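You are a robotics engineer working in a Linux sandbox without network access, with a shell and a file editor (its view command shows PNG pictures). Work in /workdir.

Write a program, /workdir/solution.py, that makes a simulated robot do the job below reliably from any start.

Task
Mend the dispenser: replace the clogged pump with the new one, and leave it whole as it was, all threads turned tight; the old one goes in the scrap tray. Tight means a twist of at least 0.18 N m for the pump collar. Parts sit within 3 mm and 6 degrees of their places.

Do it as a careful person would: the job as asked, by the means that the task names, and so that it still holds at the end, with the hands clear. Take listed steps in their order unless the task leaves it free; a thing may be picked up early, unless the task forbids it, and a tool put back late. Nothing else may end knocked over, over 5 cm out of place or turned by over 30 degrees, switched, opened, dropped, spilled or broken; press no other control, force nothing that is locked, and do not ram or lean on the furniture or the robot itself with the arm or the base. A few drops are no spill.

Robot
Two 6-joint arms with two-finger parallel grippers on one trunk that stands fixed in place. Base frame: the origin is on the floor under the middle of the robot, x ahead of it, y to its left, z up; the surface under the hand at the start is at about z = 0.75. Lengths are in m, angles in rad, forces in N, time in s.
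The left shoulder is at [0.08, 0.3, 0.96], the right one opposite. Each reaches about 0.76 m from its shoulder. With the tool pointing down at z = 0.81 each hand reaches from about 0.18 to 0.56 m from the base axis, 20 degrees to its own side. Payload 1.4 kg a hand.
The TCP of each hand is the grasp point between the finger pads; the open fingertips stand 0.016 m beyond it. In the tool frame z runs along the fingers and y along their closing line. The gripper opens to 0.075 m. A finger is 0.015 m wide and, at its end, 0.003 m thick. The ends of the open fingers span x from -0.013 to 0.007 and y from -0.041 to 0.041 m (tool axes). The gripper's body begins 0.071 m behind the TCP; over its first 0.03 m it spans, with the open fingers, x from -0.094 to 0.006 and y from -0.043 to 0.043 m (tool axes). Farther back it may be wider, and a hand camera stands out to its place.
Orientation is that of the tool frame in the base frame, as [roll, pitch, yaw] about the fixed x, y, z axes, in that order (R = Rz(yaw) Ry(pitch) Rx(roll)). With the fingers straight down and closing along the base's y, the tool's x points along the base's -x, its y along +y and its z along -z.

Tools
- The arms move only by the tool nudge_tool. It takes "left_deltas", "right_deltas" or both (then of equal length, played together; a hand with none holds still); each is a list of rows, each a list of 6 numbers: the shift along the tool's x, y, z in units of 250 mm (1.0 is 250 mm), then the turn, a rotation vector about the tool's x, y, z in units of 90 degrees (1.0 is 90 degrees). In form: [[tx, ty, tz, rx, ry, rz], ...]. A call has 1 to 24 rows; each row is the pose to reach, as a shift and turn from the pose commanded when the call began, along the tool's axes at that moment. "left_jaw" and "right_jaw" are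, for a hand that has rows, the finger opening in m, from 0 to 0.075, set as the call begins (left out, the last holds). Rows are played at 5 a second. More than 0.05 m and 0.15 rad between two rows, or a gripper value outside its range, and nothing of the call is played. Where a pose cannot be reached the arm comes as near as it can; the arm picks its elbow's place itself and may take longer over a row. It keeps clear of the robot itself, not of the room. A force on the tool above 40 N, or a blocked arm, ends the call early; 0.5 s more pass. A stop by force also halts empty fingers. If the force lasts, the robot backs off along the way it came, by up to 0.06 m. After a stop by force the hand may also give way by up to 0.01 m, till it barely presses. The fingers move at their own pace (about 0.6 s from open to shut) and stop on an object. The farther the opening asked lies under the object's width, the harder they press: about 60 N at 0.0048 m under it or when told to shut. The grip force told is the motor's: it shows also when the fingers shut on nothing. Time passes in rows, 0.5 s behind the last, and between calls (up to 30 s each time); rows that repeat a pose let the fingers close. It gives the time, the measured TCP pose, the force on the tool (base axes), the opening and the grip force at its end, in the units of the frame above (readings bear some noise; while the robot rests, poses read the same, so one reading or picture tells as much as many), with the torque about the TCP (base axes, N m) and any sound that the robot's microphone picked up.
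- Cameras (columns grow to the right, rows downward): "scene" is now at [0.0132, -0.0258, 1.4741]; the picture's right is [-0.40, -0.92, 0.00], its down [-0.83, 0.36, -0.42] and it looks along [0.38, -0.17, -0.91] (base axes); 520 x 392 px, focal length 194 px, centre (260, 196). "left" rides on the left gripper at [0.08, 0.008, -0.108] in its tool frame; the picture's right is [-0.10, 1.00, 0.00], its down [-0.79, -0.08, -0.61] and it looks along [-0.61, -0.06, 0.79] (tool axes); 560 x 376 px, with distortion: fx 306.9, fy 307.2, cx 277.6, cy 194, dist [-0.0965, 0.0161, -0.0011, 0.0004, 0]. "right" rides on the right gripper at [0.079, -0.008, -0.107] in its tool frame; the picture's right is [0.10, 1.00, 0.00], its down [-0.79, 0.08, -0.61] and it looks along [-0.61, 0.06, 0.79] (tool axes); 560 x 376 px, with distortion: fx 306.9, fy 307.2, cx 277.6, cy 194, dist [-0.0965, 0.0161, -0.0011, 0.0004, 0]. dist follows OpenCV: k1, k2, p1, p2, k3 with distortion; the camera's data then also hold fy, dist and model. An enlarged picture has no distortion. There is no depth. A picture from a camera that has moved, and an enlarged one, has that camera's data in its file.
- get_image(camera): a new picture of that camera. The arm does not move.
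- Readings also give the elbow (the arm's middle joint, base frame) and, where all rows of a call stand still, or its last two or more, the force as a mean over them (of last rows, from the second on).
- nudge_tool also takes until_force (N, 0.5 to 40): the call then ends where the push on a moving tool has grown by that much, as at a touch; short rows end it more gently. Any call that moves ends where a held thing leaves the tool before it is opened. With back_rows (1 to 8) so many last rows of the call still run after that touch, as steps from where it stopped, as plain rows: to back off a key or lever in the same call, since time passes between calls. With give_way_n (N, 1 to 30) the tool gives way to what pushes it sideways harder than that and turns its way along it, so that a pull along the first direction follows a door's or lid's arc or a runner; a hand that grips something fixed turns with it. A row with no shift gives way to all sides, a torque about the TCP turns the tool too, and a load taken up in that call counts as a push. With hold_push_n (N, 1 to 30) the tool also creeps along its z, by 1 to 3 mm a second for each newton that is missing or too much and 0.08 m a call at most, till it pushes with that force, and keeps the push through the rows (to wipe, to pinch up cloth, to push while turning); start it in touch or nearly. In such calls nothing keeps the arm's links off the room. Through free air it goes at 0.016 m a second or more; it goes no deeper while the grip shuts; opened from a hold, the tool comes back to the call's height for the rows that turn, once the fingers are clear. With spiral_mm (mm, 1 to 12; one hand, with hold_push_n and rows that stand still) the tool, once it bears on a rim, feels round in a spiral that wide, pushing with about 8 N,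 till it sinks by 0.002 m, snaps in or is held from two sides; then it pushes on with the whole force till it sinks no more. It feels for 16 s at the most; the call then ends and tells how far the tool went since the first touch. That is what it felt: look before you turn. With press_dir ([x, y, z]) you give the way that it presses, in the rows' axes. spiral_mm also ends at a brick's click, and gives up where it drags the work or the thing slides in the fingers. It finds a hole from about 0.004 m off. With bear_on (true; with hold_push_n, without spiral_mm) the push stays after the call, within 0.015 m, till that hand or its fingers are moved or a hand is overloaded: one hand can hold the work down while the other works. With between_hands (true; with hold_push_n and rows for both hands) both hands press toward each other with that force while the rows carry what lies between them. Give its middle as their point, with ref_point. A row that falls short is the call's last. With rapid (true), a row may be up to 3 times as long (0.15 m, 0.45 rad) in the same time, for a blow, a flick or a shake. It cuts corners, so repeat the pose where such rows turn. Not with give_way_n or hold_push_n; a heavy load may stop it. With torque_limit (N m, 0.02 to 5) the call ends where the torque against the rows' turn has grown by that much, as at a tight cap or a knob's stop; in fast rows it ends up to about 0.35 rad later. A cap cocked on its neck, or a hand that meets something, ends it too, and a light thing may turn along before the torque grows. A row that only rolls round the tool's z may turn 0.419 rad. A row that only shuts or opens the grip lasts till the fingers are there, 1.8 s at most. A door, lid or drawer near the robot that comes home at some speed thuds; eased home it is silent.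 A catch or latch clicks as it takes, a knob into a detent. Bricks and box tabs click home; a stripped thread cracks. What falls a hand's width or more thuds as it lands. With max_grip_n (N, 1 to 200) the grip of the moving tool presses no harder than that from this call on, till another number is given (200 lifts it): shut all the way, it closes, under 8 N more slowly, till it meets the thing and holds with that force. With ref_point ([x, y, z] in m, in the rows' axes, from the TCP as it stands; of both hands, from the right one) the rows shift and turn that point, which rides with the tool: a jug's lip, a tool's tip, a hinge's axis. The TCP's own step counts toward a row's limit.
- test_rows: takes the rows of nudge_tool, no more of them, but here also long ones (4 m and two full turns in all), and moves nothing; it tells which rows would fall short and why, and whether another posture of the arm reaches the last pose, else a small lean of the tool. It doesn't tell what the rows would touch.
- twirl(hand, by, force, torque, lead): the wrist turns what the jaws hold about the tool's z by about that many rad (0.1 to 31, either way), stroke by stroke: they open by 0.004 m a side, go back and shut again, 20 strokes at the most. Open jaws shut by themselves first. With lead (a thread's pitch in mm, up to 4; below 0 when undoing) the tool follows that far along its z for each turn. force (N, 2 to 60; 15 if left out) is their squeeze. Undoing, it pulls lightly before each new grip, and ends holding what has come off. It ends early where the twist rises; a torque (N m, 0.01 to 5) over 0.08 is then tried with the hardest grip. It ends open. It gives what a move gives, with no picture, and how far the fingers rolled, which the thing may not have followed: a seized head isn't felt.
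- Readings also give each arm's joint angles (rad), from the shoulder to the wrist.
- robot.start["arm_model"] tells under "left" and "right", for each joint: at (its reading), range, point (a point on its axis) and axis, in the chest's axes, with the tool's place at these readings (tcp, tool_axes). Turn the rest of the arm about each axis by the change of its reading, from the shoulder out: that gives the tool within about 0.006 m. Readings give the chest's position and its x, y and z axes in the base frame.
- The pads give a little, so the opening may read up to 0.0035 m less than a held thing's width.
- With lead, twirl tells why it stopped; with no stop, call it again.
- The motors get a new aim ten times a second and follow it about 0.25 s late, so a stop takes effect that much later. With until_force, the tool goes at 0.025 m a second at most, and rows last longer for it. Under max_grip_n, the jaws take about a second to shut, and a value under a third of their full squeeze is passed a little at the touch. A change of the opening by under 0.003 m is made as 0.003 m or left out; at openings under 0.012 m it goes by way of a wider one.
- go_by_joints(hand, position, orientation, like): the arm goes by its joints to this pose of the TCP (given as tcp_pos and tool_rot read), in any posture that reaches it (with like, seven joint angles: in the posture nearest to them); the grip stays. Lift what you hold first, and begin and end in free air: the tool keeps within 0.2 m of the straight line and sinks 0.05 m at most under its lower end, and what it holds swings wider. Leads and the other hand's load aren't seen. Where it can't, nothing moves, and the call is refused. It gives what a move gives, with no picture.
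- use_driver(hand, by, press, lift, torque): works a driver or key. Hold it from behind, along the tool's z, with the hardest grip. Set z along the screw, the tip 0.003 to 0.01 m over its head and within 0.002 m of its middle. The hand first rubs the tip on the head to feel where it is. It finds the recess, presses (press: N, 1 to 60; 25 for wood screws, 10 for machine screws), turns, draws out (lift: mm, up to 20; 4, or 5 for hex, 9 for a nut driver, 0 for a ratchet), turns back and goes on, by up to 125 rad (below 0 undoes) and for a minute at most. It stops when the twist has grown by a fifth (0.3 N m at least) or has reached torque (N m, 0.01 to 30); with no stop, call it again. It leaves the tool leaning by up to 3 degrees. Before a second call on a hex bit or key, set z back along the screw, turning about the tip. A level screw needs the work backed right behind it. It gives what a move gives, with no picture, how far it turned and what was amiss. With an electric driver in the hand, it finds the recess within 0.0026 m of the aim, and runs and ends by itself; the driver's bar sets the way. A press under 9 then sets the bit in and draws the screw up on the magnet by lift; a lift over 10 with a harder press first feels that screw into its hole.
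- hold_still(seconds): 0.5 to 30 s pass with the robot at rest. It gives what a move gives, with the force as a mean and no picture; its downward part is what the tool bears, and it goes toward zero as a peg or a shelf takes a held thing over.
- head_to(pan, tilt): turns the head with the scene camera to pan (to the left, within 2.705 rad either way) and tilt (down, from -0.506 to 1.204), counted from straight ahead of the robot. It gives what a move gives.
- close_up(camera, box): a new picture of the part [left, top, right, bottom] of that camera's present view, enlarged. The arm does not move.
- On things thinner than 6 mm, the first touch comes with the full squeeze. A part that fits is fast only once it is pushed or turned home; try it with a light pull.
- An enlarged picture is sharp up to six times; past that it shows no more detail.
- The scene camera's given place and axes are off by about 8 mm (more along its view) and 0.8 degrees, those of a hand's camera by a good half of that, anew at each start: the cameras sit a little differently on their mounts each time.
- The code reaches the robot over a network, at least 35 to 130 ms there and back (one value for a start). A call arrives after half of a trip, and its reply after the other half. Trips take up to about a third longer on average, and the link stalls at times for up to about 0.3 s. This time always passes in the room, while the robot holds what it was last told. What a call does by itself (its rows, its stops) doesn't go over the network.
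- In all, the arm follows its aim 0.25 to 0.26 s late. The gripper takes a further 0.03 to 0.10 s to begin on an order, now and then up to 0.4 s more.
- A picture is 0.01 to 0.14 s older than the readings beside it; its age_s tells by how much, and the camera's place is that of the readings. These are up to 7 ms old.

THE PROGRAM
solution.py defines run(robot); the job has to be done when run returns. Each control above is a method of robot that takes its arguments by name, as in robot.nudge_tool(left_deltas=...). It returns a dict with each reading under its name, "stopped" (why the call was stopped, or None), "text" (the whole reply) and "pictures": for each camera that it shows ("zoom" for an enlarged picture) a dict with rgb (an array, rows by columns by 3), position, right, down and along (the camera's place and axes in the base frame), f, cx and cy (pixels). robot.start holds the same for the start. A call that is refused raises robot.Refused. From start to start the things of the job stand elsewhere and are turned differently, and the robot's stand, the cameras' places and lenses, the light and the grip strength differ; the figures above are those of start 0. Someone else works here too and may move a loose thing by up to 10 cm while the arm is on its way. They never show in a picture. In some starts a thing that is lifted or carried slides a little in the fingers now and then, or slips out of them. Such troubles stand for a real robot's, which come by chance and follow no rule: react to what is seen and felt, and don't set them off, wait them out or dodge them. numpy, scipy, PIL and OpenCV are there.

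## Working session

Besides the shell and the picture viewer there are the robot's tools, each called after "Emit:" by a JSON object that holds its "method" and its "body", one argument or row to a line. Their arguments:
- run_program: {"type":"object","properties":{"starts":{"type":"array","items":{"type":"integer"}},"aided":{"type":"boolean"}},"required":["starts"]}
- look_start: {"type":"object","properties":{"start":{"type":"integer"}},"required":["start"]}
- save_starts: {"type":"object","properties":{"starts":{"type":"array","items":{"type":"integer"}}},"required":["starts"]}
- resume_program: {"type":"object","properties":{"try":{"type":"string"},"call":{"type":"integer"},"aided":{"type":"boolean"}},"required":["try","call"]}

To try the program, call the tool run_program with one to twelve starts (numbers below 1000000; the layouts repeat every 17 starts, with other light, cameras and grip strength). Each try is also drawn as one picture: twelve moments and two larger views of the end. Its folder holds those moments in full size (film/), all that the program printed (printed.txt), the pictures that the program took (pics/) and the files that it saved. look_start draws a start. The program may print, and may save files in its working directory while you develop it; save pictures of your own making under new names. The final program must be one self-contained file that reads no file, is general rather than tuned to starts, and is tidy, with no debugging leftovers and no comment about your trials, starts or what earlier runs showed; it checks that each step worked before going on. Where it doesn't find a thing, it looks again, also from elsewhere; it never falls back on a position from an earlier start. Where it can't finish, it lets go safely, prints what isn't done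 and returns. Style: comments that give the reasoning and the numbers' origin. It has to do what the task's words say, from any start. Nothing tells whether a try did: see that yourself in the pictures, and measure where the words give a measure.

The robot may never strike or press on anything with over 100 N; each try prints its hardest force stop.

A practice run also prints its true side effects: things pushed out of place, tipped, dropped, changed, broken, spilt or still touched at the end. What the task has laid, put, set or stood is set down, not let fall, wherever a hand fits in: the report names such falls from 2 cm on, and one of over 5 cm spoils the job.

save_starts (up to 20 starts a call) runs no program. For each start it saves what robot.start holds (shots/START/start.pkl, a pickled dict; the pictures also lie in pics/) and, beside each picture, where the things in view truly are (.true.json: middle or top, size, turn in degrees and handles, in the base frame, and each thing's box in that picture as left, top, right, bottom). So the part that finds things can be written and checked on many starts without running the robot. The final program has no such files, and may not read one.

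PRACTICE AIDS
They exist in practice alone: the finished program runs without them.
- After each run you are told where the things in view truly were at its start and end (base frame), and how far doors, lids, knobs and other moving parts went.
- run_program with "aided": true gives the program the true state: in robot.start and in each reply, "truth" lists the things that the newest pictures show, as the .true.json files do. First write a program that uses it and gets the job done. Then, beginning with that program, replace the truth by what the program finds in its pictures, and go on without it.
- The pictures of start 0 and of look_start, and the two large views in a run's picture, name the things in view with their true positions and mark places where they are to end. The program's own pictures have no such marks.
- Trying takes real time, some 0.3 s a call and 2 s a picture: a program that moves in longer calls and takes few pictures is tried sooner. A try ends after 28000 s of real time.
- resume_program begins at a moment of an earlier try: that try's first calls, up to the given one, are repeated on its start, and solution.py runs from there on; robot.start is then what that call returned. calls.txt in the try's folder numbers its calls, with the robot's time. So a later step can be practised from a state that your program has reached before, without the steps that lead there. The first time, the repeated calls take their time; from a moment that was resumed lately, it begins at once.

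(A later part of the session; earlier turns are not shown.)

```bash
cd /workdir; cat src/60_rig.py src/70_scout.py | cut -c1-400
```

```text
# --------------------------------------------------------------------- rig

FREE = np.zeros(3)  # no force on the tool


class Rig:
    """The robot, moved in true coordinates."""

    WIND_UP = 0.055  # m that the command may lead the tool; from 0.06 m the robot takes the arm for blocked
    ROW_UNITS = np.repeat([0.25, np.pi / 2], 3)

    def __init__(self, robot):
        self.robot, self.world = robot, World(robot.start)
        self.space = Space(self.world)
        self.aim = dict(self.world.read)  # the commanded poses, from which rows count
        self.heard = ""

    def call(self, name, **arguments):
        try:
            reply = getattr(self.robot, name)(**arguments)
        except self.robot.Refused as refusal:
            raise Trouble(f"the robot refused {name}: {refusal}")
        self.world.note(reply)
        self.heard += str(reply.get("heard", ""))
        return reply

    def force(self, hand):
        return np.array(self.world.readings[hand + "_contact_force"])

    def rows(self, hand, aims):
        return {hand + "_deltas": [list(untwist(inv(self.aim[hand]) @ T) / self.ROW_UNITS) for T in aims]}

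    def play(self, hand, aims, jaw=None, **options):
        """Commands one pose after the other."""
        if jaw is not None:
            options[hand + "_jaw"] = float(jaw)
        for first in range(0, len(aims), 24):
            part = aims[first:first + 24]
            reply = self.call("nudge_tool", **self.rows(hand, part), **options)
            self.aim[hand] = part[-1]
            if reply["stopped"] or "out of reach" in reply["text"]:
                # A stop leaves both hands commanded to where they are.
                self.aim.update({h: self.world.read[h] for h in (HANDS if reply["stopped"] else [hand])})
                raise Trouble(f"the {hand} hand was stopped: {reply['stopped'] or 'out of reach'}")

    def aim_for(self, hand, goal, load):
        """The command that brings a hand to a true frame.

        load: the force on the tool there, which the soft joints must be wound
        up against. With None they stay wound up as they are."""
        read, now, aim = self.world.as_read(hand, goal), self.world.read[hand], self.aim[hand]
        if load is None:
            return frame(read[:3, :3] @ now[:3, :3].T @ aim[:3, :3], aim[:3, 3] + read[:3, 3] - now[:3, 3])
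        chain = self.world.chains[hand]
        q, _ = chain.solve(read, self.world.q[hand])
        T, _, J = chain.forward(q)
        return read @ inv(T) @ chain.forward(q - J[:3].T @ load / chain.STIFFNESS)[0]

    def move(self, hand, *goals, load=None, pace=0.03, **options):
        """In straight lines through true frames, `pace` metres a row."""
        aims = [self.aim[hand]]
        for goal in goals:
            aims += self.world.chains[hand].line(aims[-1], self.aim_for(hand, goal, load), pace)
        self.play(hand, aims[1:] + aims[-1:] * (2 if len(aims) > 4 else 0), **options)  # a long move rings out

    def edge_to(self, hand, goal, skip=()):
        """A short move. At the end of its reach the hand leans and shifts, but only in the plane between its fingers."""
        heading, lean, roll = angles_of(goal)
        changes = sorted(lattice([0, 0.02, -0.02], np.array([0, 12, -12, 24, -24]) * DEG).reshape(-1, 2),
                         key=lambda change: np.abs(change) @ [1, 0.08])
        for k, (ahead, more) in enumerate(changes):
            T = tool(goal[:3, 3] + ahead * toward(heading), heading, lean + more, roll)
            if k == 0 or self.space.room(hand, [T], self.world.width(hand), skip) > -3 * MM:
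                aims = self.world.chains[hand].line(self.aim[hand], self.aim_for(hand, T, FREE), 0.02)
                if "short" not in self.call("test_rows", **self.rows(hand, aims))["text"]:
                    return self.move(hand, T, load=FREE, pace=0.01)
        raise Trouble(f"the {hand} arm is at the end of its reach")

    def bear(self, hand, load):
        """Stays where it is, under this force on the tool."""
        self.move(hand, self.world.pose(hand), load=load, pace=0.008)

    def settle(self, hand, goal, within=MM):
        """The soft joints stop short, so the rest of the way is asked for again."""
        for _ in range(4):
            now = self.world.pose(hand)
            miss = (goal - now)[:3, 3] * [1, 1, 0.4]  # friction holds the height more loosely
            if norm(miss) < within and norm(untwist(inv(now) @ goal)[3:]) < 15 * within:
                return
            if norm(self.force(hand)) > 14:  # friction and the bottle give up to 10 N
                self.bear(hand, FREE)
                raise Trouble(f"something is in the {hand} hand's way")
            self.move(hand, goal)

    def travel(self, hand, goal, jaw=None, load=FREE, skip=(), pace=0.03):
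        """To a true frame by a free way."""
        opening = max(self.world.width(hand), jaw or 0)
        self.move(hand, *self.space.route(hand, goal, opening, skip), load=load, jaw=jaw, pace=pace)
        if norm(self.world.place(hand) - goal[:3, 3]) > 0.02:
            raise Trouble(f"something holds the {hand} hand back")

    def jaws(self, hand, opening, force=None):
        options = {} if force is None else {"max_grip_n": force}
        self.play(hand, [self.aim[hand]], opening, **options)
        return self.world.width(hand)

    def lower(self, hand, goal, depth=0.012):
        """Down the vertical through a true frame till the hand is held up, `depth` past it at most.

        Returns how far above the frame it stopped. Friction both stalls the joints for a
        while and reads as up to 3 N, so it takes a stall and a push together."""
        above = lambda: self.world.place(hand)[2] - goal[2, 3]
        still, step = 0, 0.004
        while above() > -depth and still < (2 if self.force(hand)[2] > 3 else 12):
            before = above()
            self.move(hand, shift(z=before - step) @ goal, pace=0.004)
            still = still + 1 if before - above() < 0.35 * step else 0
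        return above()


# ------------------------------------------------------------------- scout

def novelty(heading, tried):
    """A cost for looking in much the same direction as before."""
    return sum(0.01 * (1 + np.cos(heading - old)) ** 2 for old in tried)


class Scout(Rig):
    """The robot's eyes."""

    SEEN = 0.42  # share of an outline that lies on edges; where the thing isn't, chance gives up to 0.3
    SURE = 0.62  # below this, a wider search may well find a better place
    FAR = 0.5 * MM, 4 * MM, 15 * MM  # how far a thing is taken to have moved unseen, at each wider search

    def __init__(self, robot):
        super().__init__(robot)
        self.astray = {"scrap", "spares", "bottle"}  # things that have to be looked for
        self.fallen = set()  # parts that may not be upright any more
        self.lenses = {camera: View(picture) for camera, picture in robot.start["pictures"].items()}

    def whole_picture(self, camera):
        return self.world.note_view(camera, View(self.call("get_image", camera=camera)["pictures"][camera]))

    def picture(self, camera, points, margin):
        """A picture, enlarged to some points of the room and `margin` metres round them."""
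        lens, points = self.lenses[camera], apply(inv(self.world.camera(camera)), points)
        pixels, pad = lens.pixels(points), lens.f * margin / max(points[:, 2].min(), 0.05)
        low, high = np.clip([pixels.min(0) - pad, pixels.max(0) + pad], 0, lens.size)
        size = lens.size * np.clip(((high - low) / lens.size).max(), 1 / 6 if camera == "scene" else 1 / 3, 1)
        if size[0] > 0.85 * lens.size[0]:
            return self.whole_picture(camera)
        corner = np.clip((low + high - size) / 2, 0, lens.size - size)
        box = [int(v) for v in np.r_[corner, corner + size]]
        return self.world.note_view(camera, View(self.call("close_up", camera=camera, box=box)["pictures"]["zoom"]))

    def see(self, camera, *names, around=None, margin=0.012):
        """Looks at things and all that is on them. Returns the fit if they are there, give or take a little.

        around: points to enlarge the picture to, if not to all of these things."""
        world = self.world
        roots = list(dict.fromkeys(map(world.root, names)))
        names = [name for root in roots for name in world.family(root)]
        view = self.picture(camera, world.skin(*names) if around is None else around, margin)
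        tries, known, doubted = [], world.P, Counter()
        for far in self.FAR:
            world.P = known.copy()
            if camera in HANDS:  # the gears' play, and the picture's age
                world.loosen(camera + " rest", min(far, 3 * MM) * np.repeat([1, 4], 3))
            for root in roots:
                world.shake(root, self.FAR[doubted[root]])
            fit, basis = world.match(camera, view, names)
            if len(tries) < 2 or fit.found > self.SURE:  # so wide a search always finds something
                tries.append((fit.score - 3 * sum(doubted.values()), world.P, fit, basis))
            poor = [root for root in roots if fit.share[root] < self.SURE]
            if not poor:
                break
            doubted.update(poor)
        _, world.P, fit, basis = max(tries, key=lambda entry: entry[0])
        if fit.found < self.SEEN or fit.score < 6:
            world.P = known
            return None
        world.accept(fit, basis)
        return fit

    def must_see(self, camera, name, *more, **options):
        """As see; the second picture, if one is needed, is a wider one."""
        fit = self.see(camera, name, *more, **options) or self.see(camera, name, *more, margin=0.04)
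        if not fit:
            if self.world.parent(self.world.root(name)) is None:
                self.astray.add(self.world.root(name))
            raise Trouble(f"the {name} is not where it was")
        return fit

    def choose(self, camera, name, suspects, least=SEEN):
        """Tries a thing in several places. Keeps the best and returns its frame, if one is good.

        suspects: (picture, parent, frame, doubt) of each."""
        world, tries = self.world, []
        with world.supposing():
            for view, *place in suspects:
                world.put(name, *place)
                fit, basis = world.match(camera, view, world.family(name))
                if min(fit.found, fit.share[name]) > least and fit.gain[name] > 6:
                    tries.append((fit.gain[name] - 0.5 * fit.z @ fit.z, place, fit, basis))
        if not tries:
            return None
        _, place, fit, basis = max(tries, key=lambda entry: entry[0])
        world.put(name, *place)
        world.accept(fit, basis)
        self.astray.discard(name)
        return place[1]

    def table_picture(self):
        """The part of the table that the hands reach, and a little more."""
        self.call("head_to", pan=0, tilt=1.1)
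        self.whole_picture("scene")  # for where the camera is now
        return self.picture("scene", lattice([0.17, 0.7], [-0.62, 0.56], [TABLE_Z]).reshape(-1, 3), 0)

    def on_table(self, camera, overview, name):
        """Suspects for a lost thing, picked by colour, each place in a picture that is enlarged to it."""
        world, places = self.world, []
        if SHAPES[name][0].colour:
            for T in likely_places(overview, world.camera(camera), name):
                if name == "bottle":  # of a square's four like turns, the last known one is kept
                    off = yaw_of(world.pose(name)) - yaw_of(T)
                    T = T @ spin(off - wrap(off, np.pi / 2))
                places.append([T @ spin(turn * DEG) for turn in range(-45, 45, 15)])  # a fit mends 8 degrees
        else:
            places = self.space.patches(camera, overview, name, list(attitudes(name)) if name in self.fallen else [tip(0)])
        for frames in places:
            view = self.picture(camera, skin([pair for T in frames for pair in bulk_at(name, T)]), 0.04)
            # The height is left loose at first: an outline that is 1 % too large would put it 7 mm too near.
            yield from ((view, None, T, doubt(10, 5, 0.5, 8)) for T in frames)

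    def fallen_back(self, camera, name):
        """Suspects for a part that may have dropped onto the bottle or into the block that it was over."""
        world, last = self.world, self.world.pose(name)
        for parent, z in (("bottle", SEAT.get(name)), ("spares", SPARE_SEAT if name == "new pump" else None)):
            if z and norm((last - world.pose(parent))[:2, 3]) < 0.04 and (fit := self.see(camera, parent, margin=0.06)):
                turn = spin(yaw_of(last) - yaw_of(world.pose(parent)))
                yield from ((fit.view, parent, shift(z=z + more) @ turn, doubt(1, 3, 3, 5)) for more in (0, 0.01))

    def in_scrap(self, camera):
        """Suspects for the old pump in the scrap tray."""
        fit = self.see(camera, "scrap")
        return [(fit.view, "scrap", lying_in_scrap(0, y, turn * DEG), doubt(11, 2, 1, 8)) for turn in range(0, 360, 15)
                if fit for y in ((-0.025, 0, 0.025) if abs(wrap(turn, 180)) <= 15 else (0,))]

    def check_scrap(self):
        """The old pump counts as in the tray only if all of it is within the rim."""
        world = self.world
        if (np.abs(apply(inv(world.pose("scrap")), world.skin("old pump"))) > SHAPES["scrap"][0].points.max(0))[:, :2].any():
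            world.rehang("old pump", None)

    def locate(self, camera, overview, name):
        """Looks for a lost thing wherever it may be. Tells whether it was found."""
        suspects = [*self.on_table(camera, overview, name), *self.fallen_back(camera, name)]
        T = self.choose(camera, name, suspects + (self.in_scrap(camera) if name == "old pump" else []))
        if T is not None and self.world.parent(name) is None:
            self.world.shake(name, 3 * MM)
            self.world.rests(name, T)
        elif self.world.parent(name) == "scrap":
            self.check_scrap()
        return T is not None

    def lookouts(self, place):
        """Takes a hand, high over all things, to one side of a place after the other. Yields the hand."""
        tried = [bearing(place)]  # the head's camera has looked that way
        for _ in range(3):
            options = [(novelty(heading, tried), (hand, tool([*(place - distance * toward(heading))[:2], 1.05], heading, lean)))
                       for hand in HANDS if not self.world.held(hand) for heading in np.arange(0, 360, 15) * DEG
                       for distance, lean in ((0.11, 0), (0.2, 15 * DEG), (0.3, 25 * DEG))]
            hand, goal = best(options, lambda option: self.space.room(option[0], option[1:], 0.075), 0,
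                              "there is no other side to look from")
            tried.append(angles_of(goal)[0])
            self.travel(hand, goal, jaw=0.075)
            yield hand
```

```bash
cd /workdir; cat src/80_handler.py src/90_run.py | cut -c1-400
```

```text
# ----------------------------------------------------------------- handler

# The jaws' opening on the way in and out, what they read on the thing (m), and their squeeze (N).
Grip = namedtuple("Grip", "opening width force")
GRIPS = {"bottle": Grip(0.075, 0.0575, 40), "cover": Grip(0.066, 0.052, 30), "head": Grip(0.04, 0.021, 25),
         "collar": Grip(0.048, 0.037, 45), "old pump": Grip(0.024, 0.007, 15), "new pump": Grip(0.024, 0.007, 15)}
BOTTLE_WEIGHT = 4.5  # N; the parts weigh next to nothing


def grip_frame(name, T, heading, lean):
    """The tool frame for taking a thing that rests at T. The fingertips reach 16 mm past the TCP."""
    if tumbled(T):  # with the fingertips 6 mm past its axis; the head below its nozzle, a pump by its stem
        up = {"cover": 50, "collar": 9, "head": 4}.get(name, 127)
        return back(tool(apply(T, up * MM * UP), heading, lean), 0.01)
    if name == "bottle":  # high enough for the camera to clear the table, short enough to clear the cover
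        up, short = 76, 12 + 0.6 * (78 - lean / DEG)
    elif "pump" in name:  # by the stem, with the fingers' lowest corner 3 mm over the boss
        up, short = 118 + 16 * np.cos(lean) + 6 * np.sin(lean), 6.4 * np.sin(lean)
    else:  # the small parts as low as leaves 4 mm under the fingertips
        up, short = 72 if name == "cover" else 20, 0.25 * max(lean / DEG - 22, 0)
    return tool(apply(T, up * MM * UP) - short * MM * toward(heading), heading, lean)


def ways_to_right(name, T, anyhow):
    """As ways_to_take, for a part that lies on its side or stands on its top.

    Close to the table the hand can lean from -35 to 48 degrees, so one carry tips a part by nearly a right angle."""
    along = bearing(T[:3, 2])  # where its top points
    if tilt_of(T) > 135 * DEG:
        headings = np.arange(0, 360, 15) * DEG
        useful = [(heading, lean) for heading in headings for lean in (48, -35)]
    else:
        headings = along, along + np.pi
        # A pump is then held as if it had been taken from the side. Leaning back, a finger would meet the nozzle.
        useful = [(along, lean) for lean in {"old pump": (-14, -22), "new pump": (-30, -22), "head": ()}.get(name, (-35, -28))]
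        useful += [(along + np.pi, lean) for lean in (48, 42) if "pump" not in name]
    ways = [(0, way) for way in useful if anyhow or "pump" in name]
    ways += [(ROOMY + abs(lean) * 0.1 * MM, (heading, lean)) for heading in headings for lean in range(-24, 49, 12)
             if anyhow and (lean >= 0 or name != "head")]
    return [(cost, heading, lean * DEG) for cost, (heading, lean) in ways]


def ways_to_take(name, T, anyhow):
    """(cost, heading, lean) of the grips on a thing that rests at T.

    anyhow: also those that serve only to set a part down again, in a better place or attitude."""
    if tumbled(T):
        return ways_to_right(name, T, anyhow)
    round_about = [(0, heading * DEG) for heading in range(0, 360, 15)]
    if name == "bottle":  # by its flat sides
        headings, leans = [(0, yaw_of(T) + k * np.pi / 2) for k in range(4)], (78, 68, 58)
    elif name == "head":  # with the nozzle between the fingers
        # Toward the camera it stands clear of them; the other way it has room only within 15 degrees.
        headings = [(abs(off) * 0.15 * MM, yaw_of(T) + (end + off) * DEG)
                    for end, offs in ((90, range(-36, 37, 12)), (-90, (-12, 0, 12))) for off in offs]
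        leans = 12, 22, 0
    else:
        # At 12 degrees an upright push runs through the wrist, so the soft joints don't tilt the hand.
        # The collar is taken square for the wrist to roll it, the old pump from the side to be laid down.
        headings = round_about
        leans = {"cover": (12, 22), "collar": (0, 8), "old pump": (70, 62), "new pump": (20, 30, 40, 50)}[name]
    if anyhow:
        leans = 12, 24, 0, 36, -12, 46, -24
    return [(cost + k * 3 * MM, heading, lean * DEG) for cost, heading in headings for k, lean in enumerate(leans)]


class Handler(Scout):
    """Takes things, carries them and sets them down."""

    def __init__(self, robot):
        super().__init__(robot)
        self.fingers_at = dict.fromkeys(HANDS)  # the thing that is between a hand's fingers, gripped or not

    def rest(self, hand):
        """To the side and up, where the hand hides nothing of the table from the scene camera."""
        side = 1 if hand == "left" else -1
        if self.fingers_at[hand] and self.world.held(hand) in (None, "bottle"):
            raise Trouble(f"the {hand} hand is not clear of the {self.fingers_at[hand]}")
        # With a part in it, the hand stays over the table.
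        options = [(0.1 * (x + y), tool([0.26 + x, (0.42 - y) * side, 1.0], 30 * DEG * side, 25 * DEG))
                   for x in (0, 0.04, 0.08) for y in (0, 0.04, 0.08)]
        inland = lambda T: min(self.space.read_map(self.space.to_edge, T[:3, 3]) - 0.03, ROOMY)
        self.travel(hand, best(options, inland) if self.world.held(hand) else options[0][1])
        self.feel(hand)

    def awkward(self, hand, T):
        """A small cost for headings that take the wrist from its middle."""
        return 2 * MM * abs(wrap(angles_of(T)[0] - self.world.chains[hand].ahead(T[:3, 3])))

    def company(self, name):
        """The things that the fingers may come close to for a grip on this one."""
        return self.world.family(self.world.root(name)) + ["scrap"] * (name == "old pump")

    def grip_room(self, hand, name, goal, lift=0.02, skip=()):
        """The room for going in to a grip, for lifting from there, and for the camera to see it."""
        frames, skip = [goal, back(goal, 0.035), shift(z=lift) @ goal], [*skip, *self.company(name)]
        room = self.space.sight(hand, goal, skip) + 5 * MM
        if name == "bottle":  # far out, the arm can't be wound up enough to lift it
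            room = min(room, self.WIND_UP - BOTTLE_WEIGHT * self.world.chains[hand].softness(frames[2]))
        return room if room < 0 else min(room, self.space.room(hand, frames, GRIPS[name].opening, skip))

    def choose_grip(self, hands, name, ends=(), anyhow=False):
        """The roomiest (hand, tool frame, end) for a thing.

        ends: (cost, frame) pairs; the grip must also serve with the thing at one of these."""
        T, lift, options = self.world.pose(name), self.way_up(name), []
        for hand in (hand for hand in hands if not self.world.held(hand)):
            for cost, heading, lean in ways_to_take(name, T, anyhow):
                goal = grip_frame(name, T, heading, lean)
                options += [(cost + more + self.awkward(hand, goal) + self.awkward(hand, end @ inv(T) @ goal),
                             (hand, goal, end)) for more, end in ends or [(0, T)]]

        def worth(option):
            hand, goal, end = option
            room = self.grip_room(hand, name, goal, lift)
            return min(room, self.grip_room(hand, name, end @ inv(T) @ goal)) if ends and room > 0 else room

        return best(options, worth, 0, f"there is no room to take the {name}")

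    def stance(self, hand, goal, opening, distance):
        """A frame about so far before a grip, from which the camera sees the thing."""
        heading, lean, _ = angles_of(goal)
        options = [(abs(more) * 0.15 * MM + 0.02 * abs(1 - part),
                    back(tool(goal[:3, 3], heading, lean + more * DEG), part * distance))
                   for more in (0, -12, 12, -24, 24, -36) for part in (1, 0.75, 2)]
        return best(options, lambda T: self.space.room(hand, [T], opening), -3 * MM, f"the {hand} hand has no way in")

    def approach(self, hand, name, goal):
        self.travel(hand, self.stance(hand, goal, GRIPS[name].opening, 0.1), jaw=GRIPS[name].opening)
        self.must_see(hand, name, margin=0.035)

    def take(self, hand, name, goal):
        """Shuts the jaws on a thing, going in by stages and looking at each."""
        world, grip = self.world, GRIPS[name]
        on_it = inv(world.pose(name)) @ goal
        goal = lambda: world.pose(name) @ on_it
        if norm(world.place(hand) - goal()[:3, 3]) > 0.075:
            self.approach(hand, name, goal())
        self.travel(hand, self.stance(hand, goal(), grip.opening, 0.045), jaw=grip.opening, pace=0.015)
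        self.must_see(hand, name)
        self.move(hand, back(goal(), 0.03), pace=0.01)
        self.see(hand, name, around=world.skin(name))
        self.settle(hand, back(goal(), 0.028), 1.5 * MM)
        if self.space.room(hand, [goal()], grip.opening, self.company(name)) < -3 * MM:
            raise Trouble(f"there is no room at the {name}")
        self.fingers_at[hand] = name
        for way in (0.02, 0.01, 0):  # in one go, friction would lead it up to 5 mm aside
            self.move(hand, back(goal(), way), pace=0.005)
        self.see(hand, name, around=world.skin(name))
        self.settle(hand, goal())
        self.shut(hand, name)

    def shut(self, hand, name, force=None):
        grip = GRIPS[name]
        if abs(self.jaws(hand, 0, force or grip.force) - grip.width) > 2.5 * MM:
            raise Trouble(f"the jaws read {self.world.width(hand) / MM:.0f} mm on the {name}")

    def weight(self, hand):
        return -BOTTLE_WEIGHT * UP * (self.world.held(hand) == "bottle")

    def feel(self, hand):
        """Checks by the opening that the hand still has what it took."""
        name = self.world.held(hand)
        if name and self.world.width(hand) < GRIPS[name].width - 3.5 * MM:
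            self.world.rehang(name, None)
            self.astray.add(name)
            self.fallen.add(name)
            raise Trouble(f"the {name} slipped out of the {hand} hand")

    def inspect(self, hand):
        """Checks that the hand still has what it took, and sees how that lies in the fingers."""
        self.feel(hand)
        world, name = self.world, self.world.held(hand)
        fit = self.see(hand, name)
        if not fit or fit.found < self.SURE:  # it may have swung between the pads
            view, T = self.picture(hand, world.skin(name), 0.04), world.between(hand, name)
            swung = [(view, hand, tip(angle * DEG) @ T, doubt(3, 3, 6, 2)) for angle in range(-90, 91, 15) if angle]
            if self.choose(hand, name, swung, self.SURE) is None and not fit:
                self.must_see(hand, name)

    def holding(self, hand, T):
        """The tool frame that brings what the hand holds to T."""
        return T @ inv(self.world.between(hand, self.world.held(hand)))

    def facing(self, hand, T, heading):
        """T turned about the upright so that, with the held thing there, the hand has this heading."""
        turn = heading - angles_of(self.holding(hand, T))[0]
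        return frame(rotation(turn * UP) @ T[:3, :3], T[:3, 3])

    def way_up(self, name):
        """How far a thing has to rise to be clear of what it sits in or on."""
        world = self.world
        own, others = world.skin(name), world.skin(*set(world.things) - set(world.family(name)))
        foot = own[own[:, 2].argmin()]
        near = norm(others[:, :2] - world.place(name)[:2]) < norm(own[:, :2] - world.place(name)[:2]).max() + 5 * MM
        return max(others[near, 2].max(initial=0) + 0.012 - foot[2], 0.02)

    def lift(self, hand, start=None):
        """Lifts the held thing clear, up the vertical through the tool frame `start`."""
        now = self.world.pose(hand)
        start = now if start is None else shift(z=now[2, 3] - start[2, 3]) @ start
        self.move(hand, start, shift(z=self.way_up(self.world.held(hand))) @ start, load=self.weight(hand), pace=0.01)
        self.inspect(hand)

    def bring(self, hand, T, pace=0.03):
        """Carries the held thing to T."""
        self.travel(hand, self.holding(hand, T), load=self.weight(hand), pace=pace)
        self.inspect(hand)
        self.settle(hand, self.holding(hand, T), 2 * MM)

    def open(self, hand, onto=None, load=FREE):
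        """Unwinds the soft joints first, or the hand would spring as it lets go. onto: what gets the held thing."""
        with suppress(Trouble):
            self.bear(hand, load)
        if self.world.held(hand):
            self.world.rehang(self.world.held(hand), onto)
        self.jaws(hand, GRIPS[self.fingers_at[hand]].opening)
        self.world.loosen(hand + " rest", doubt(1, 1, 0.4, 0.4))

    def back_off(self, hand):
        self.edge_to(hand, back(self.world.pose(hand), 0.04), self.company(self.fingers_at[hand]))
        self.fingers_at[hand] = None

    def set_down(self, hand, T, settled=None):
        """Sets the held thing on the table at T. settled: the frame that it then tips into, if it does."""
        world, name = self.world, self.world.held(hand)
        self.bring(hand, shift(z=0.025 if name == "bottle" else 0.015) @ T, pace=0.015 if name == "bottle" else 0.03)
        slack = 0.004 + 3 * world.height_doubt(name)
        if abs(self.lower(hand, self.holding(hand, T), slack + 0.004)) > slack:
            self.space.bumps.append(T[:3, 3])
            raise Trouble(f"the {name} does not rest on the table")
        self.feel(hand)
        self.open(hand)
        if settled is not None:
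            world.rehang(name, None, inv(T) @ settled)
        world.rests(name, T if settled is None else settled)
        self.see(hand, name)
        self.back_off(hand)
        self.must_see(hand, name)


def run(robot):
    Mender(robot).work()
```

```bash
cd /workdir; sed -n 1,330p src/85_mender.py | cut -c1-400
```

```text
# ------------------------------------------------------------------ mender

class Mender(Handler):
    """The job. The right hand steadies the bottle from the side, the left one works from above.

    What is still to do follows from where each part is, so after any trouble
    the robot can stand back, look at the table anew and go on."""

    STACK = "new pump", "collar", "head", "cover"
    PITCH, THREAD = 0.003, 0.009  # m that the collar rises in a turn, and in all till it is free
    # N m as read. The wrist's friction reads up to 0.15, so at TIGHT the collar has 0.3 and more.
    BITES, TIGHT = 0.17, 0.45
    # Heights (m) of a part's foot over the bottle's at which it is lined up:
    # just clear of what it goes over or into, and just above the narrowest place.
    GATES = {"new pump": (0.133, 0.075), "collar": (0.168, 0.131), "head": (0.162,), "cover": (0.175, 0.112)}

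    def __init__(self, robot):
        super().__init__(robot)
        self.seats = {name: shift(z=z) for name, z in SEAT.items()}
        self.home, self.steadied, self.fitted, self.searches = None, False, set(), Counter()

    def on_bottle(self, name):
        return self.world.parent(name) == "bottle"

    def rise(self):
        """Straight up, as nothing is known yet of what stands round the hands."""
        for hand in HANDS:
            self.move(hand, tool(self.world.place(hand) + 0.085 * UP, 0, 12 * DEG), load=FREE)

    def survey(self):
        """Stands back and looks for what is not where it was: from the head, and else with the hands' cameras."""
        world = self.world
        for hand in HANDS:
            self.rest(hand)
        overview = self.table_picture()
        for name in world.things:
            if world.parent(name) is None and (name in self.astray or not self.see("scene", name)):
                self.astray.add(name)
                world.lose(name, world.pose(name))
        lost = [name for name in world.things if name in self.astray]
        for name in lost:
            self.searches[name] += 1  # if it is lost a second time, the head's camera may have erred
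            if self.searches[name] > 1 or "pump" in name:
                self.fallen.add(name)
            if self.searches[name] % 2 and self.locate("scene", overview, name):
                continue
            found = any(self.locate(hand, self.whole_picture(hand), name) for hand in self.lookouts(world.place(name)))
            for hand in HANDS:
                self.rest(hand)
            if not (found or self.locate("scene", overview, name) or name == "old pump"):  # the rest can go on without it
                raise Trouble(f"the {name} is not to be seen")
        self.space.chart(overview)
        if "spares" in lost and world.parent("new pump") == "spares":
            # The head's camera errs by up to 3 cm, too much to work beside that tray. A close look mends most of it.
            with suppress(NoRoom):
                self.approach("left", "new pump", self.choose_grip(["left"], "new pump")[1])
            self.rest("left")
            self.space.chart(overview)

    def proceed(self):
        world = self.world
        if world.parent("old pump") in ("bottle", "right"):
            for name in ("cover", "head", "collar"):
                if self.on_bottle(name):
                    self.take_off(name)
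                if world.held("left") == name:
                    self.park("left")
            self.scrap_old_pump()
        for name in self.STACK:
            if name not in self.fitted:
                if name != "collar" or not self.on_bottle(name):
                    self.put_on(name)
                if name == "collar":
                    self.screw_on()
                if name == "head":
                    self.aim_nozzle()
                self.check_seat(name)
        self.rest("left")
        self.release()
        self.rest("right")
        if norm(untwist(inv(self.home) @ world.pose("bottle")) * np.repeat([1, 0.05], 3)) > 0.01:
            self.carry_home()
            self.rest("right")
        if "old pump" in self.astray:
            raise Trouble("the old pump is not to be seen")
        if world.parent("old pump") != "scrap":  # it fell on the way there
            self.scrap_old_pump()

    def withdraw(self):
        """Takes the hands off the work. They keep the parts that they carry."""
        self.steadied = False
        for hand in HANDS:
            with suppress(Trouble):
                self.feel(hand)
            with suppress(Trouble):
                if self.world.held(hand) == "bottle":
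                    self.park(hand)
                elif self.world.held(hand):
                    self.lift(hand)
                elif self.fingers_at[hand]:
                    self.open(hand)
                    self.back_off(hand)
                # Up first, as something may now stand beside the hand.
                above = shift(z=0.06) @ self.world.pose(hand)
                if above[2, 3] < 0.95 and self.space.room(hand, [above], self.world.width(hand)) > 0:
                    self.edge_to(hand, above)
                self.rest(hand)

    def let_go(self, hand):
        """Puts down what a hand still has: properly if it can be, else as low as the hand gets where it is."""
        with suppress(Trouble):
            return self.park(hand)
        name = self.world.held(hand)
        if name:
            T = resting(name, self.world.pose(name))
            with suppress(Trouble):
                self.lower(hand, self.holding(hand, T), 0.04)
            self.open(hand)
            self.astray.add(name)
            self.fallen.add(name)
            self.back_off(hand)

    def work(self):
        """Goes on after each trouble, till the same one has come four times or there were twelve in all."""
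        troubles = Counter()
        while max(troubles.values(), default=0) < 4 and sum(troubles.values()) < 12:
            try:
                if not troubles:
                    self.rise()
                self.survey()
                # A part that twice wouldn't go where it should is taken afresh.
                if max(troubles.values(), default=0) == 2 and self.world.held("left") in ("cover", "head", "collar"):
                    self.let_go("left")
                    self.survey()
                self.proceed()
                break
            except Trouble as trouble:
                print(f"{trouble}; looking again")
                troubles[str(trouble)] += 1
                self.withdraw()
        for hand in filter(self.world.held, HANDS):
            with suppress(Trouble):
                self.let_go(hand)
                self.rest(hand)
        undone = [f"the {name} is not fitted" for name in self.STACK if name not in self.fitted]
        if self.world.parent("old pump") != "scrap":
            undone.append("the old pump was not seen in the scrap tray")
        print("not done: " + "; ".join(undone) if undone else "the dispenser is mended")

    # The bottle

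    def holder(self, T, heading):
        """The steadying grip: the fingertips end short of the bottle's middle, out of the left hand's way."""
        return shift(*-0.011 * toward(heading)) @ grip_frame("bottle", T, heading, 78 * DEG)

    def work_spot(self, clear_of=None):
        """Where the bottle should stand for both hands to work on it, turned to the holder's heading there."""
        world, space = self.world, self.space
        now, family = world.pose("bottle"), world.family("bottle")
        # Both arms are at their ease a little left of the middle, with the holder pointing away from its shoulder.
        cost = lambda xy, heading: 0.06 * norm(np.subtract(xy, (0.35, 0.07))) + 0.015 * abs(wrap(heading - 35 * DEG))
        options = [(cost(xy, heading), standing(xy, heading)) for heading in np.arange(12.5, 55, 7.5) * DEG
                   for xy in lattice(np.arange(0.33, 0.43, 0.01), np.arange(-0.02, 0.2, 0.01)).reshape(-1, 2)]
        stay = 0.006 if self.home is None else 0.02  # what it is worth not to carry it, and not to carry it again
        options += [(cost(now[:2, 3], yaw_of(T)) - stay, T) for T in (now @ spin(k * np.pi / 2) for k in range(4))]
        if clear_of:
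            options = [(cost, T) for cost, T in options if norm(T[:3, 3] - world.place(clear_of)) > 0.1]
        obstacles = space.obstacles([*family, *HANDS])

        def worth(T):
            room = space.footing("bottle", T, obstacles) + 0.01 * (norm((T - now)[:3, 3]) < MM)
            ahead = world.chains["left"].ahead(T[:3, 3])
            needs = [("left", tool(apply(T, [0, 0, z]), ahead + 30 * DEG, lean * DEG)) for z, lean in ((0.19, 0), (0.27, 25))]
            for hand, pose in needs + [("right", back(self.holder(T, yaw_of(T)), way)) for way in (0, 0.035)]:
                if room > -3 * MM:
                    room = min(room, space.room(hand, [pose], 0.075, [*family, *HANDS]))
            return room

        return best(options, worth, -3 * MM, "there is no place where both hands can work on the bottle")

    def take_bottle(self, hand, goal):
        self.take(hand, "bottle", goal)
        if self.home is None:
            self.home = self.world.pose("bottle")
        self.world.gripped(hand, "bottle")

    def carry_bottle(self, ends):
        """Takes the bottle to one of some (cost, frame) places, with whichever hand can."""
        hand, goal, end = self.choose_grip(HANDS, "bottle", ends)
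        self.take_bottle(hand, goal)
        self.lift(hand)
        self.set_down(hand, end)
        if hand == "left":
            self.rest(hand)

    def carry_to(self, spot):
        self.carry_bottle([(0, spot @ spin(k * np.pi / 2)) for k in range(4)])

    def carry_home(self):
        """Back to where it stood; if the hand has no room there, well within the 5 cm and 30 degrees allowed."""
        offsets = [np.zeros(3)] + [0.02 * toward(angle) for angle in np.arange(0, 360, 60) * DEG]
        self.carry_bottle([(norm(offset) + 0.06 * abs(turn), shift(*offset) @ self.home @ spin(turn))
                           for offset in offsets for turn in (0, -14 * DEG, 14 * DEG)])

    def steady(self):
        """The right hand holds the bottle at the work spot."""
        if self.steadied:
            return
        world, spot = self.world, self.work_spot()
        if norm(spot[:3, 3] - world.place("bottle")) > MM or abs(wrap(yaw_of(spot) - yaw_of(world.pose("bottle")), np.pi / 2)) > DEG:
            self.carry_to(spot)
        T = world.pose("bottle")
        self.take_bottle("right", self.holder(T, yaw_of(spot) + wrap(yaw_of(T) - yaw_of(spot), np.pi / 2)))
        self.steadied = True
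        # About 5 N, with its own weight, keep it down when parts are pulled off.
        self.bear("right", 0.8 * self.WIND_UP / world.chains["right"].softness(world.pose("right")) * UP)
        world.rests("bottle", standing(T[:3, 3]))
        world.loosen("right rest", doubt(2, 2, 1, 1))
        self.must_see("right", "bottle")

    def release(self):
        if self.steadied:
            self.steadied = False
            self.open("right")
            self.back_off("right")

    # Taking apart

    def pull(self, most):
        """Pulls the left hand up, ever harder up to `most` newtons. Tells whether it came away."""
        start = self.world.pose("left")
        for force in range(3, most + 1, 3):
            self.move("left", shift(z=2 * MM) @ start, load=-force * UP, pace=0.008)
            if self.world.place("left")[2] > start[2, 3] + 0.007:
                return True
        self.bear("left", FREE)
        return False

    def close_looks(self, name):
        """Yields close pictures of a part, aslant to its axis, from one side after the other."""
        world, opening, tried = self.world, GRIPS[name].opening, []
        for _ in range(4):
            T = world.pose(name)
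            if tried or norm(world.place("left") - T[:3, 3]) > 0.09:
                goals = [grip_frame(name, T, heading, 12 * DEG) for heading in np.arange(0, 360, 15) * DEG]
                options = [(self.awkward("left", goal) + novelty(angles_of(goal)[0], tried)
                            + 0.03 * abs(goal[:3, 1] @ T[:3, 2]), goal) for goal in goals]
                goal = best(options, lambda goal: self.grip_room("left", name, back(goal, 0.03)))
                self.travel("left", self.stance("left", goal, opening, 0.06), jaw=opening)
                self.must_see("left", name, margin=0.035)
            tried.append(angles_of(world.pose("left"))[0])
            yield self.must_see("left", name, around=world.skin(name), margin=0.02).view

    def find_attitude(self, name):
        """Sees from close by which way up a fallen part rests; from afar its ends look alike."""
        world, centred = self.world, inv(waist(name))
        for view in self.close_looks(name):
            there = standing((world.pose(name) @ waist(name))[:2, 3], yaw_of(world.pose(name)))
            T = self.choose("left", name, [(view, None, resting(name, there @ turn @ centred), doubt(3, 1, 1, 6))
                                           for turn in attitudes(name)])
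            if T is None:
                continue
            world.rests(name, T)
            wrong = name == "cover" and self.space.cover_reversed("left", view)
            if wrong:
                world.rehang(name, None, waist(name) @ tip(np.pi) @ centred)
            if wrong is not None:
                break
        if abs(world.pose(name)[2, 2]) > 0.5:  # on its side it is less plain, so it is looked at again once it stands
            self.fallen.discard(name)

    def find_nozzle(self):
        """Looks at the head, from other sides if need be, till it is plain where its nozzle points."""
        world = self.world
        for view in self.close_looks("head"):
            turn = nozzle_turn(view, inv(world.camera("left")) @ world.pose("head"))
            if turn is not None:
                return world.rehang("head", world.parent("head"), spin(turn))
        raise Trouble("the head's nozzle is not to be seen")

    def take_off(self, name):
        world = self.world
        self.steady()
        if name == "collar":
            return self.unscrew()
        if name == "head":  # it turns at a touch, but its place is with the nozzle over a side of the bottle
            self.find_nozzle()
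            turn = yaw_of(world.between("bottle", "head"))
            self.seats["head"] = shift(z=SEAT["head"]) @ spin(turn - wrap(turn, np.pi / 2))
        self.take("left", name, self.choose_grip(["left"], name)[1])
        world.gripped("left", name)
        start = world.pose("left")
        if not self.pull(21):
            world.rehang(name, "bottle")
            raise Trouble(f"the {name} does not come off")
        self.lift("left", start)

    def over_bottle(self, z, heading):
        """The frame on the bottle's axis for what the left hand holds, with the hand at this heading."""
        return self.facing("left", self.world.pose("bottle") @ shift(z=z), heading)

    def way_down(self, hand):
        """The handiest attitude in which the hand, at heading 0, can put its thing on the table.

        Returns the frames in which it is let go and in which it comes to rest. It may have to tip the last
        14 degrees by itself, or to drop by a few millimetres where the fingertips stand out under it."""
        name = self.world.held(hand)
        upright, own = self.facing(hand, np.eye(4), 0), skin(hand_bulk(np.eye(4), GRIPS[name].opening))
        for tilt in rest_tilts(name):
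            ways = []
            for side, off in lattice([1, -1], np.arange(-14, 15, 2) * DEG).reshape(-1, 2):
                T = resting(name, tip(side * tilt + off) @ upright)
                lean, low = angles_of(self.holding(hand, T))[1], apply(self.holding(hand, T), own)[:, 2].min()
                drop = max(TABLE_Z + 2 * MM - low, 0)
                if drop < 0.012 and lean > -40 * DEG:
                    settled = tip(side * tilt) @ (spin(side * HEAD_ROLL) if 0 < tilt < np.pi else upright)
                    ways.append((drop + 0.02 * abs(off), shift(z=drop) @ T, resting(name, settled)))
            if ways:
                return min(ways, key=lambda way: way[0])[1:]
        raise NoRoom(f"the {name} can't be put down as it is held")

    def park(self, hand):
        """Puts the held thing on the table: the bottle close by, a part where it can be taken again beside that."""
        world, space, name = self.world, self.space, self.world.held(hand)
        bottle, (let_go, settled) = world.place("bottle"), self.way_down(hand)
        places = lattice(np.arange(0.25, 0.52, 0.015), np.arange(-0.1, 0.55, 0.015)).reshape(-1, 2)
        places = places[norm(places - world.chains["left"].base[:2]) < 0.46]  # its reach, pointing down
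        # The cover is tall, so it goes farther off and leaves the near room to the others.
```

```bash
cd /workdir; sed -n 331,700p src/85_mender.py | cut -c1-400; cat build.sh dev/slip.py
```

```text
        aside = {"bottle": 0, "cover": 0.27, "old pump": -0.14}.get(name, 0.14)
        options = [(0.05 * norm(xy - bottle[:2] - [0, aside]) + 0.02 * (aside > 0 and xy[1] < bottle[1] + 0.06)
                    + 2 * MM * abs(off), (xy, world.chains[hand].ahead(xy) + off))
                   for xy in places for off in np.arange(-120, 121, 20) * DEG]
        obstacles = space.obstacles(world.family(hand))
        to_grip = shift(*-self.holding(hand, let_go)[:2, 3])
        at = lambda option, T: standing(*option, z=0) @ to_grip @ T

        def worth(option):
            T = at(option, settled)
            room = space.footing(name, T, obstacles)
            if room >= 0:
                room = min(room, self.grip_room(hand, name, self.holding(hand, at(option, let_go)), 0.06 if aside else 0.02))
            if room >= 0 and tumbled(T):
                room = min(room, max(self.grip_room(self.hand_for(name), name, grip_frame(name, T, heading, lean), skip=HANDS)
                                     for cost, heading, lean in ways_to_right(name, T, True) if not cost))
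            return room

        option = best(options, worth, 0, f"there is no room to put the {name} down")
        self.set_down(hand, at(option, let_go), at(option, settled))

    @staticmethod
    def hand_for(name):
        return "right" if name == "old pump" else "left"

    def scrap_old_pump(self):
        world = self.world
        if world.held("right") != "old pump":
            self.rest("left")
            self.release()
            self.fetch("old pump")

        def lying(place, z=0.0):
            """The pump in the tray, on its flange and the end of its tube, the hand on top but for a roll."""
            x, y, turn, roll = place
            pump = shift(z=z) @ world.pose("scrap") @ lying_in_scrap(x, y, turn)
            fingers = world.between("old pump", "right")[:3, 2]
            return pump @ spin(roll - bearing(fingers))

        # The tray's floor is 183 by 113 mm: these places leave 10 mm or more round the pump.
        places = [(x, y, end + skew * DEG, roll * DEG) for x in (-0.012, 0, 0.012) for end in (0, np.pi)
                  for y, skew in ((0, 0), (0, 15), (0, -15), (0, 30), (0, -30), (0.022, 0), (-0.022, 0))
                  for roll in (0, -15, 15)]
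        hand_at = lambda place, z=0.0: self.holding("right", lying(place, z))
        options = [(np.abs([x, y, wrap(turn, np.pi), roll]) @ [0.15, 0.1, 0.005, 0.02]
                    + self.awkward("right", hand_at((x, y, turn, roll))), (x, y, turn, roll))
                   for x, y, turn, roll in places]
        worth = lambda place: self.space.room("right", [hand_at(place, z) for z in (0.012, 0.06)],
                                              GRIPS["old pump"].opening, ["scrap"])
        place = best(options, worth, -3 * MM, "the scrap tray is out of reach")
        self.bring("right", lying(place, 0.06))
        # Only one end of the tray is in view from here, and this far out the hand may be 4 cm off.
        view, T = self.picture("right", world.skin("scrap"), 0.03), world.pose("scrap")
        suspects = [(view, None, T @ shift(x, y), doubt(7, 0.3, 0.1, 3))
                    for x in np.arange(-3, 4) * 0.015 for y in (-0.02, 0, 0.02)]
        if self.choose("right", "scrap", suspects, self.SURE) is None:
            self.astray.add("scrap")
            raise Trouble("the scrap tray is not where it was")
        self.bring("right", lying(place, 0.025))
        self.see("right", "scrap")
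        if abs(self.lower("right", hand_at(place))) > 0.01:
            raise Trouble("the old pump does not rest in the scrap tray")
        self.feel("right")
        self.open("right", "scrap")
        self.back_off("right")
        self.move("right", back(world.pose("right"), 0.03))
        if self.choose("right", "old pump", self.in_scrap("right")) is None:
            world.rehang("old pump", None)
            self.astray.add("old pump")
            raise Trouble("the old pump is not to be seen in the scrap tray")
        self.check_scrap()
        self.rest("right")

    # The collar's thread

    def at_collar(self, heading):
        return grip_frame("collar", self.world.pose("collar"), heading, 0)

    def stroke(self):
        """The headings between which the left hand can turn the collar without meeting the right one."""
        ahead = self.world.chains["left"].ahead(self.world.place("collar"))
        headings = ahead + np.arange(-120, 121, 5) * DEG
        rooms = np.array([self.space.room("left", [self.at_collar(heading)], GRIPS["collar"].opening,
                                          self.world.family("bottle")) for heading in headings])
        runs = np.cumsum(rooms < min(4 * MM, rooms.max() / 2))
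        free = headings[runs == runs[rooms.argmax()]][1:]
        if len(free) < 6:
            raise Trouble("there is no room to turn the collar")
        return free[0], free[-1]

    def regrip(self, heading, force=None):
        self.open("left")
        self.move("left", self.at_collar(heading), load=FREE)
        self.see("left", "collar", around=self.world.skin("collar"), margin=0.03)
        self.settle("left", self.at_collar(heading), 1.5 * MM)
        self.shut("left", "collar", force)

    def wind(self, angle):
        """Takes in that the collar was turned by this much, to the left."""
        parent, T = self.world.things["collar"]
        self.world.things["collar"] = parent, shift(z=self.PITCH * angle / (2 * np.pi)) @ T
        self.world.loosen("collar", doubt(0, 0.4, 0, 0))

    def unscrew(self):
        first, last = self.stroke()
        self.take("left", "collar", self.at_collar(first))
        for _ in range(int(5 * 2 * np.pi / (last - first))):  # the thread has about three turns
            self.wind(last - first)
            self.move("left", self.at_collar(last))
            grip = self.world.between("left", "collar")
            if self.pull(6):
                self.world.put("collar", "left", grip, doubt(1.5, 2, 2, 1))
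                self.world.gripped("left", "collar")
                return self.lift("left")
            self.regrip(first)
        raise Trouble("the collar does not come off")

    # Putting together

    def pick(self, hand, name, goal):
        self.take(hand, name, goal)
        self.world.gripped(hand, name)
        self.lift(hand)

    def repark(self, name):
        """Takes a part however it can be taken, and sets it where there is room."""
        hand, goal, _ = self.choose_grip(HANDS, name, anyhow=True)
        self.pick(hand, name, goal)
        self.park(hand)
        self.rest(hand)

    def make_room(self, name):
        """One step toward a grip on a part that has come to a tight place: the holder, the part or its neighbour goes."""
        world = self.world
        self.rest("left")
        if self.steadied:
            self.release()
            return self.rest("right")
        try:
            self.repark(name)
        except NoRoom:
            others = [other for other in ("bottle", *self.STACK) if other != name and world.parent(other) is None]
            other = min(others, key=lambda other: norm(world.place(other) - world.place(name)))
            if world.held("left") or world.held("right") or norm(world.place(other) - world.place(name)) > 0.12:
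                raise
            if other == "bottle":
                self.carry_to(self.work_spot(name))
            else:
                self.repark(other)

    def fetch(self, name):
        """Takes a part with a grip that serves for the next step, after setting it right if need be."""
        world, hand, ends = self.world, self.hand_for(name), []
        if name == "head":  # best so that it can go on with its nozzle as it was
            ends = [(0.01 * abs(turn), world.pose("bottle") @ self.seats[name] @ spin(turn))
                    for turn in np.arange(-180, 180, 45) * DEG]
        for _ in range(7):
            try:
                if name in self.fallen and "pump" not in name and not world.parent(name):
                    self.find_attitude(name)
                if name == "head" and not tumbled(world.pose(name)):
                    self.find_nozzle()
                return self.pick(hand, name, self.choose_grip([hand], name, ends)[1])
            except NoRoom:
                if world.held(hand) or world.parent(name):
                    raise
                self.make_room(name)
        raise Trouble(f"the {name} can't be taken")

    def neck(self, heights=(0.095, 0.175)):
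        """Points round the top of the dispenser."""
        return apply(self.world.pose("bottle"), lattice([-0.02, 0.02], [-0.02, 0.02], heights).reshape(-1, 3))

    def way_on(self, name):
        """Chooses how the hand is turned to put its part on. Returns the hand's frame by the part's height."""
        world = self.world
        family = world.family("bottle")
        ahead = world.chains["left"].ahead(world.place("bottle"))
        # The head goes on with its nozzle as it was if there is room for that; else it is turned afterwards.
        liked = angles_of(self.holding("left", world.pose("bottle") @ self.seats[name]))[0] if name == "head" else ahead
        options = [(abs(off) * (0.015 if name == "head" else 0.002), liked + off) for off in np.arange(-180, 180, 10) * DEG]

        def worth(heading):
            low, high = (self.holding("left", self.over_bottle(z, heading)) for z in (SEAT[name], self.GATES[name][0]))
            return self.space.room("left", [low, high, back(low, 0.04)], GRIPS[name].opening, family)

        heading = best(options, worth, -5 * MM, f"there is no room to put the {name} on")
        if name != "head":
            return lambda z: self.over_bottle(z, heading)
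        world.loosen("new pump", doubt(0.6, 0, 0, 0))  # its play in the neck is as much as the head forgives
        turn = spin(yaw_of(inv(world.pose("new pump")) @ self.over_bottle(0, heading)))
        return lambda z: world.pose("new pump") @ shift(z=z - SEAT["new pump"]) @ turn

    def line_up(self, name, at, z, load=None):
        """Brings the held part to a height on the axis, by both hands' cameras."""
        self.move("left", self.holding("left", at(z + 0.004)), pace=0.008, load=load)
        around = self.neck((0.135, 0.185)) if name == "head" else self.neck()
        for _ in range(2):
            for camera, margin in (("right", 0.015), ("left", 0.025)):
                self.see(camera, name, "bottle", around=around, margin=margin)
            self.settle("left", self.holding("left", at(z)), 0.6 * MM)

    def put_on(self, name):
        world = self.world
        self.steady()
        if world.held("left") != name:
            self.fetch(name)
        if not self.steadied:
            self.rest("left")
            self.steady()
        at, gates = self.way_on(name), self.GATES[name]
        z = SEAT[name] + self.THREAD * (name == "collar")
        above = lambda: world.between("bottle", name)[2, 3] - z

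        def press(force, T=np.eye(4)):
            with suppress(Trouble):  # a hard push may end as a blocked arm
                self.move("left", world.pose("bottle") @ shift(z=above()) @ T @ seated, load=force * UP)

        self.bring("left", at(gates[0] + 0.008))
        for gate in gates[:-1]:
            self.line_up(name, at, gate)
        for attempt in range(7):
            self.line_up(name, at, gates[-1], FREE if attempt else None)
            seated = inv(world.pose("bottle")) @ self.holding("left", at(z))  # the hand's frame, in the bottle's
            self.lower("left", world.pose("bottle") @ shift(*0.5 * MM * np.sqrt(attempt) * toward(2.4 * attempt)) @ seated)
            self.see("right", name, "bottle", around=self.neck())
            # Caught on a rim, it is wriggled under a light push; if friction holds it there, it is set on anew.
            for k in range(4):
                if above() > 4 * MM:
                    press(4, frame(rotation((-1) ** k * 10 * DEG * UP), 0.4 * MM * k * toward(2.4 * k)))
            if above() < 4 * MM:
                break
        else:
            raise Trouble(f"the {name} does not go on")
        if name == "head":
            press(12)
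        if name == "cover":  # it snaps home at 15 to 20 N, and pops off at a small pull
            self.heard = ""
            for force in range(12, 37, 4):
                press(force)
                if "snap" in self.heard:
                    break
        self.feel("left")
        self.open("left", "bottle", 2 * UP)
        if above() < 0:  # it can't be lower than its seat: the fingers have slid down on it
            world.put(name, "bottle", shift(z=z) @ spin(yaw_of(world.between("bottle", name))), world.SEATED)
        self.back_off("left")
        if name == "cover" and self.heard.rfind("snap") <= self.heard.rfind("pop"):
            raise Trouble("the cover has not snapped home")

    def aim_nozzle(self):
        """Turns the head on its stem till the nozzle points as it did, to a third of the 6 degrees allowed."""
        world = self.world
        for left in range(3, -1, -1):
            self.find_nozzle()
            off = yaw_of(inv(self.seats["head"]) @ world.between("bottle", "head"))
            if abs(off) < (2 if left else 4) * DEG:
                return
            if left:
                end = world.pose("head") @ spin(-np.clip(off, -np.pi / 2, np.pi / 2))
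                self.take("left", "head", self.choose_grip(["left"], "head", [(0, end)])[1])
                world.rehang("head", "left")
                self.move("left", self.holding("left", end))
                self.settle("left", self.holding("left", end))
                self.open("left", "bottle")
                self.back_off("left")
        raise Trouble("the nozzle does not point as it did")

    def check_seat(self, name):
        """Sees from two sides that a part fits the pictures better on its seat than 5 or 10 mm above it."""
        world, scores, share = self.world, np.zeros(3), 0
        seat = shift(z=SEAT[name]) @ spin(yaw_of(world.between("bottle", name)))
        for camera in HANDS:
            self.see(camera, "bottle", around=self.neck())
            view, fits = self.picture(camera, self.neck(), 0.012), []
            with world.supposing():
                for z in (0, 5 * MM, 10 * MM):
                    world.put(name, "bottle", shift(z=z) @ seat, doubt(0.3, 0.5, 0.7, 1))
                    fits.append(world.match(camera, view, world.family("bottle"))[0])
            scores += [max(fit.score, 0) for fit in fits]
            share += fits[0].share[name] / 2
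        if scores.argmax() > 0 or share < self.SEEN:
            raise Trouble(f"the {name} does not sit right")
        world.put(name, "bottle", self.seats[name], world.SEATED)
        self.fitted.add(name)

    def screw_on(self):
        """Turns the collar down in steps, small ones once it begins to bite, until the twist is well over 0.18 N m."""
        world = self.world
        self.steady()
        first, heading = stroke = self.stroke()
        self.take("left", "collar", self.at_collar(heading))
        twist = 0
        for _ in range(150):  # three turns take about 70 steps
            step = 15 * DEG if twist < self.BITES else 4 * DEG
            if heading - step < first - 5 * DEG:
                heading = stroke[1]
                self.regrip(heading)
            heading -= step
            self.wind(-step)
            self.move("left", self.at_collar(heading), load=3 * UP)
            if abs(world.width("left") - GRIPS["collar"].width) > 2.5 * MM:
                raise Trouble("the fingers slid off the collar")
            twist = world.readings["left_moment"][2]
            if twist > self.BITES:
                twist = self.call("hold_still", seconds=1)["left_moment"][2]
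                if twist > self.TIGHT:
                    break
        else:
            raise Trouble("the collar does not get tight")
        self.open("left")
        self.back_off("left")
#!/bin/bash
# build.sh            -> final solution.py
# build.sh dev [exp]  -> with logging hooks (and an experiment instead of 90_run.py)
cd /workdir
if [ "$1" = dev ]; then
  cat src/[0-8]*.py dev/dbg.py ${2:-src/90_run.py} dev/wrap.py > solution.py
else cat src/[0-9]*.py > solution.py; fi
python3 -m py_compile solution.py && rm -rf __pycache__ && wc -l solution.py

import zlib
PARTS=['old pump','new pump','head','collar','cover','new pump']
def run(robot):
    rng=np.random.default_rng(zlib.crc32(robot.start['pictures']['scene']['rgb'].tobytes()))
    part=PARTS[rng.integers(len(PARTS))]; count=[int(rng.integers(3 if 'pump' in part else 5))]; frac=rng.uniform(.3,.9)
    class M(Mender):
        def play(m,hand,aims,jaw=None,**o):
            play=super().play
            if m.world.held(hand)==part and len(aims)>=6 and count[0]>=0:
                count[0]-=1
                if count[0]<0:
                    k=int(frac*(len(aims)-2)); play(hand,aims[:k],jaw,**o)
                    Log.say('!! DROP',part,np.round(m.world.place(part),3)); print('DROP',part,np.round(m.world.place(part),3))
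                    play(hand,[aims[k]],min(GRIPS[part].width+.012,.075)); play(hand,[aims[k]],0)
                    return play(hand,aims[k:],jaw,**o)
            return play(hand,aims,jaw,**o)
    M(robot).work()
```

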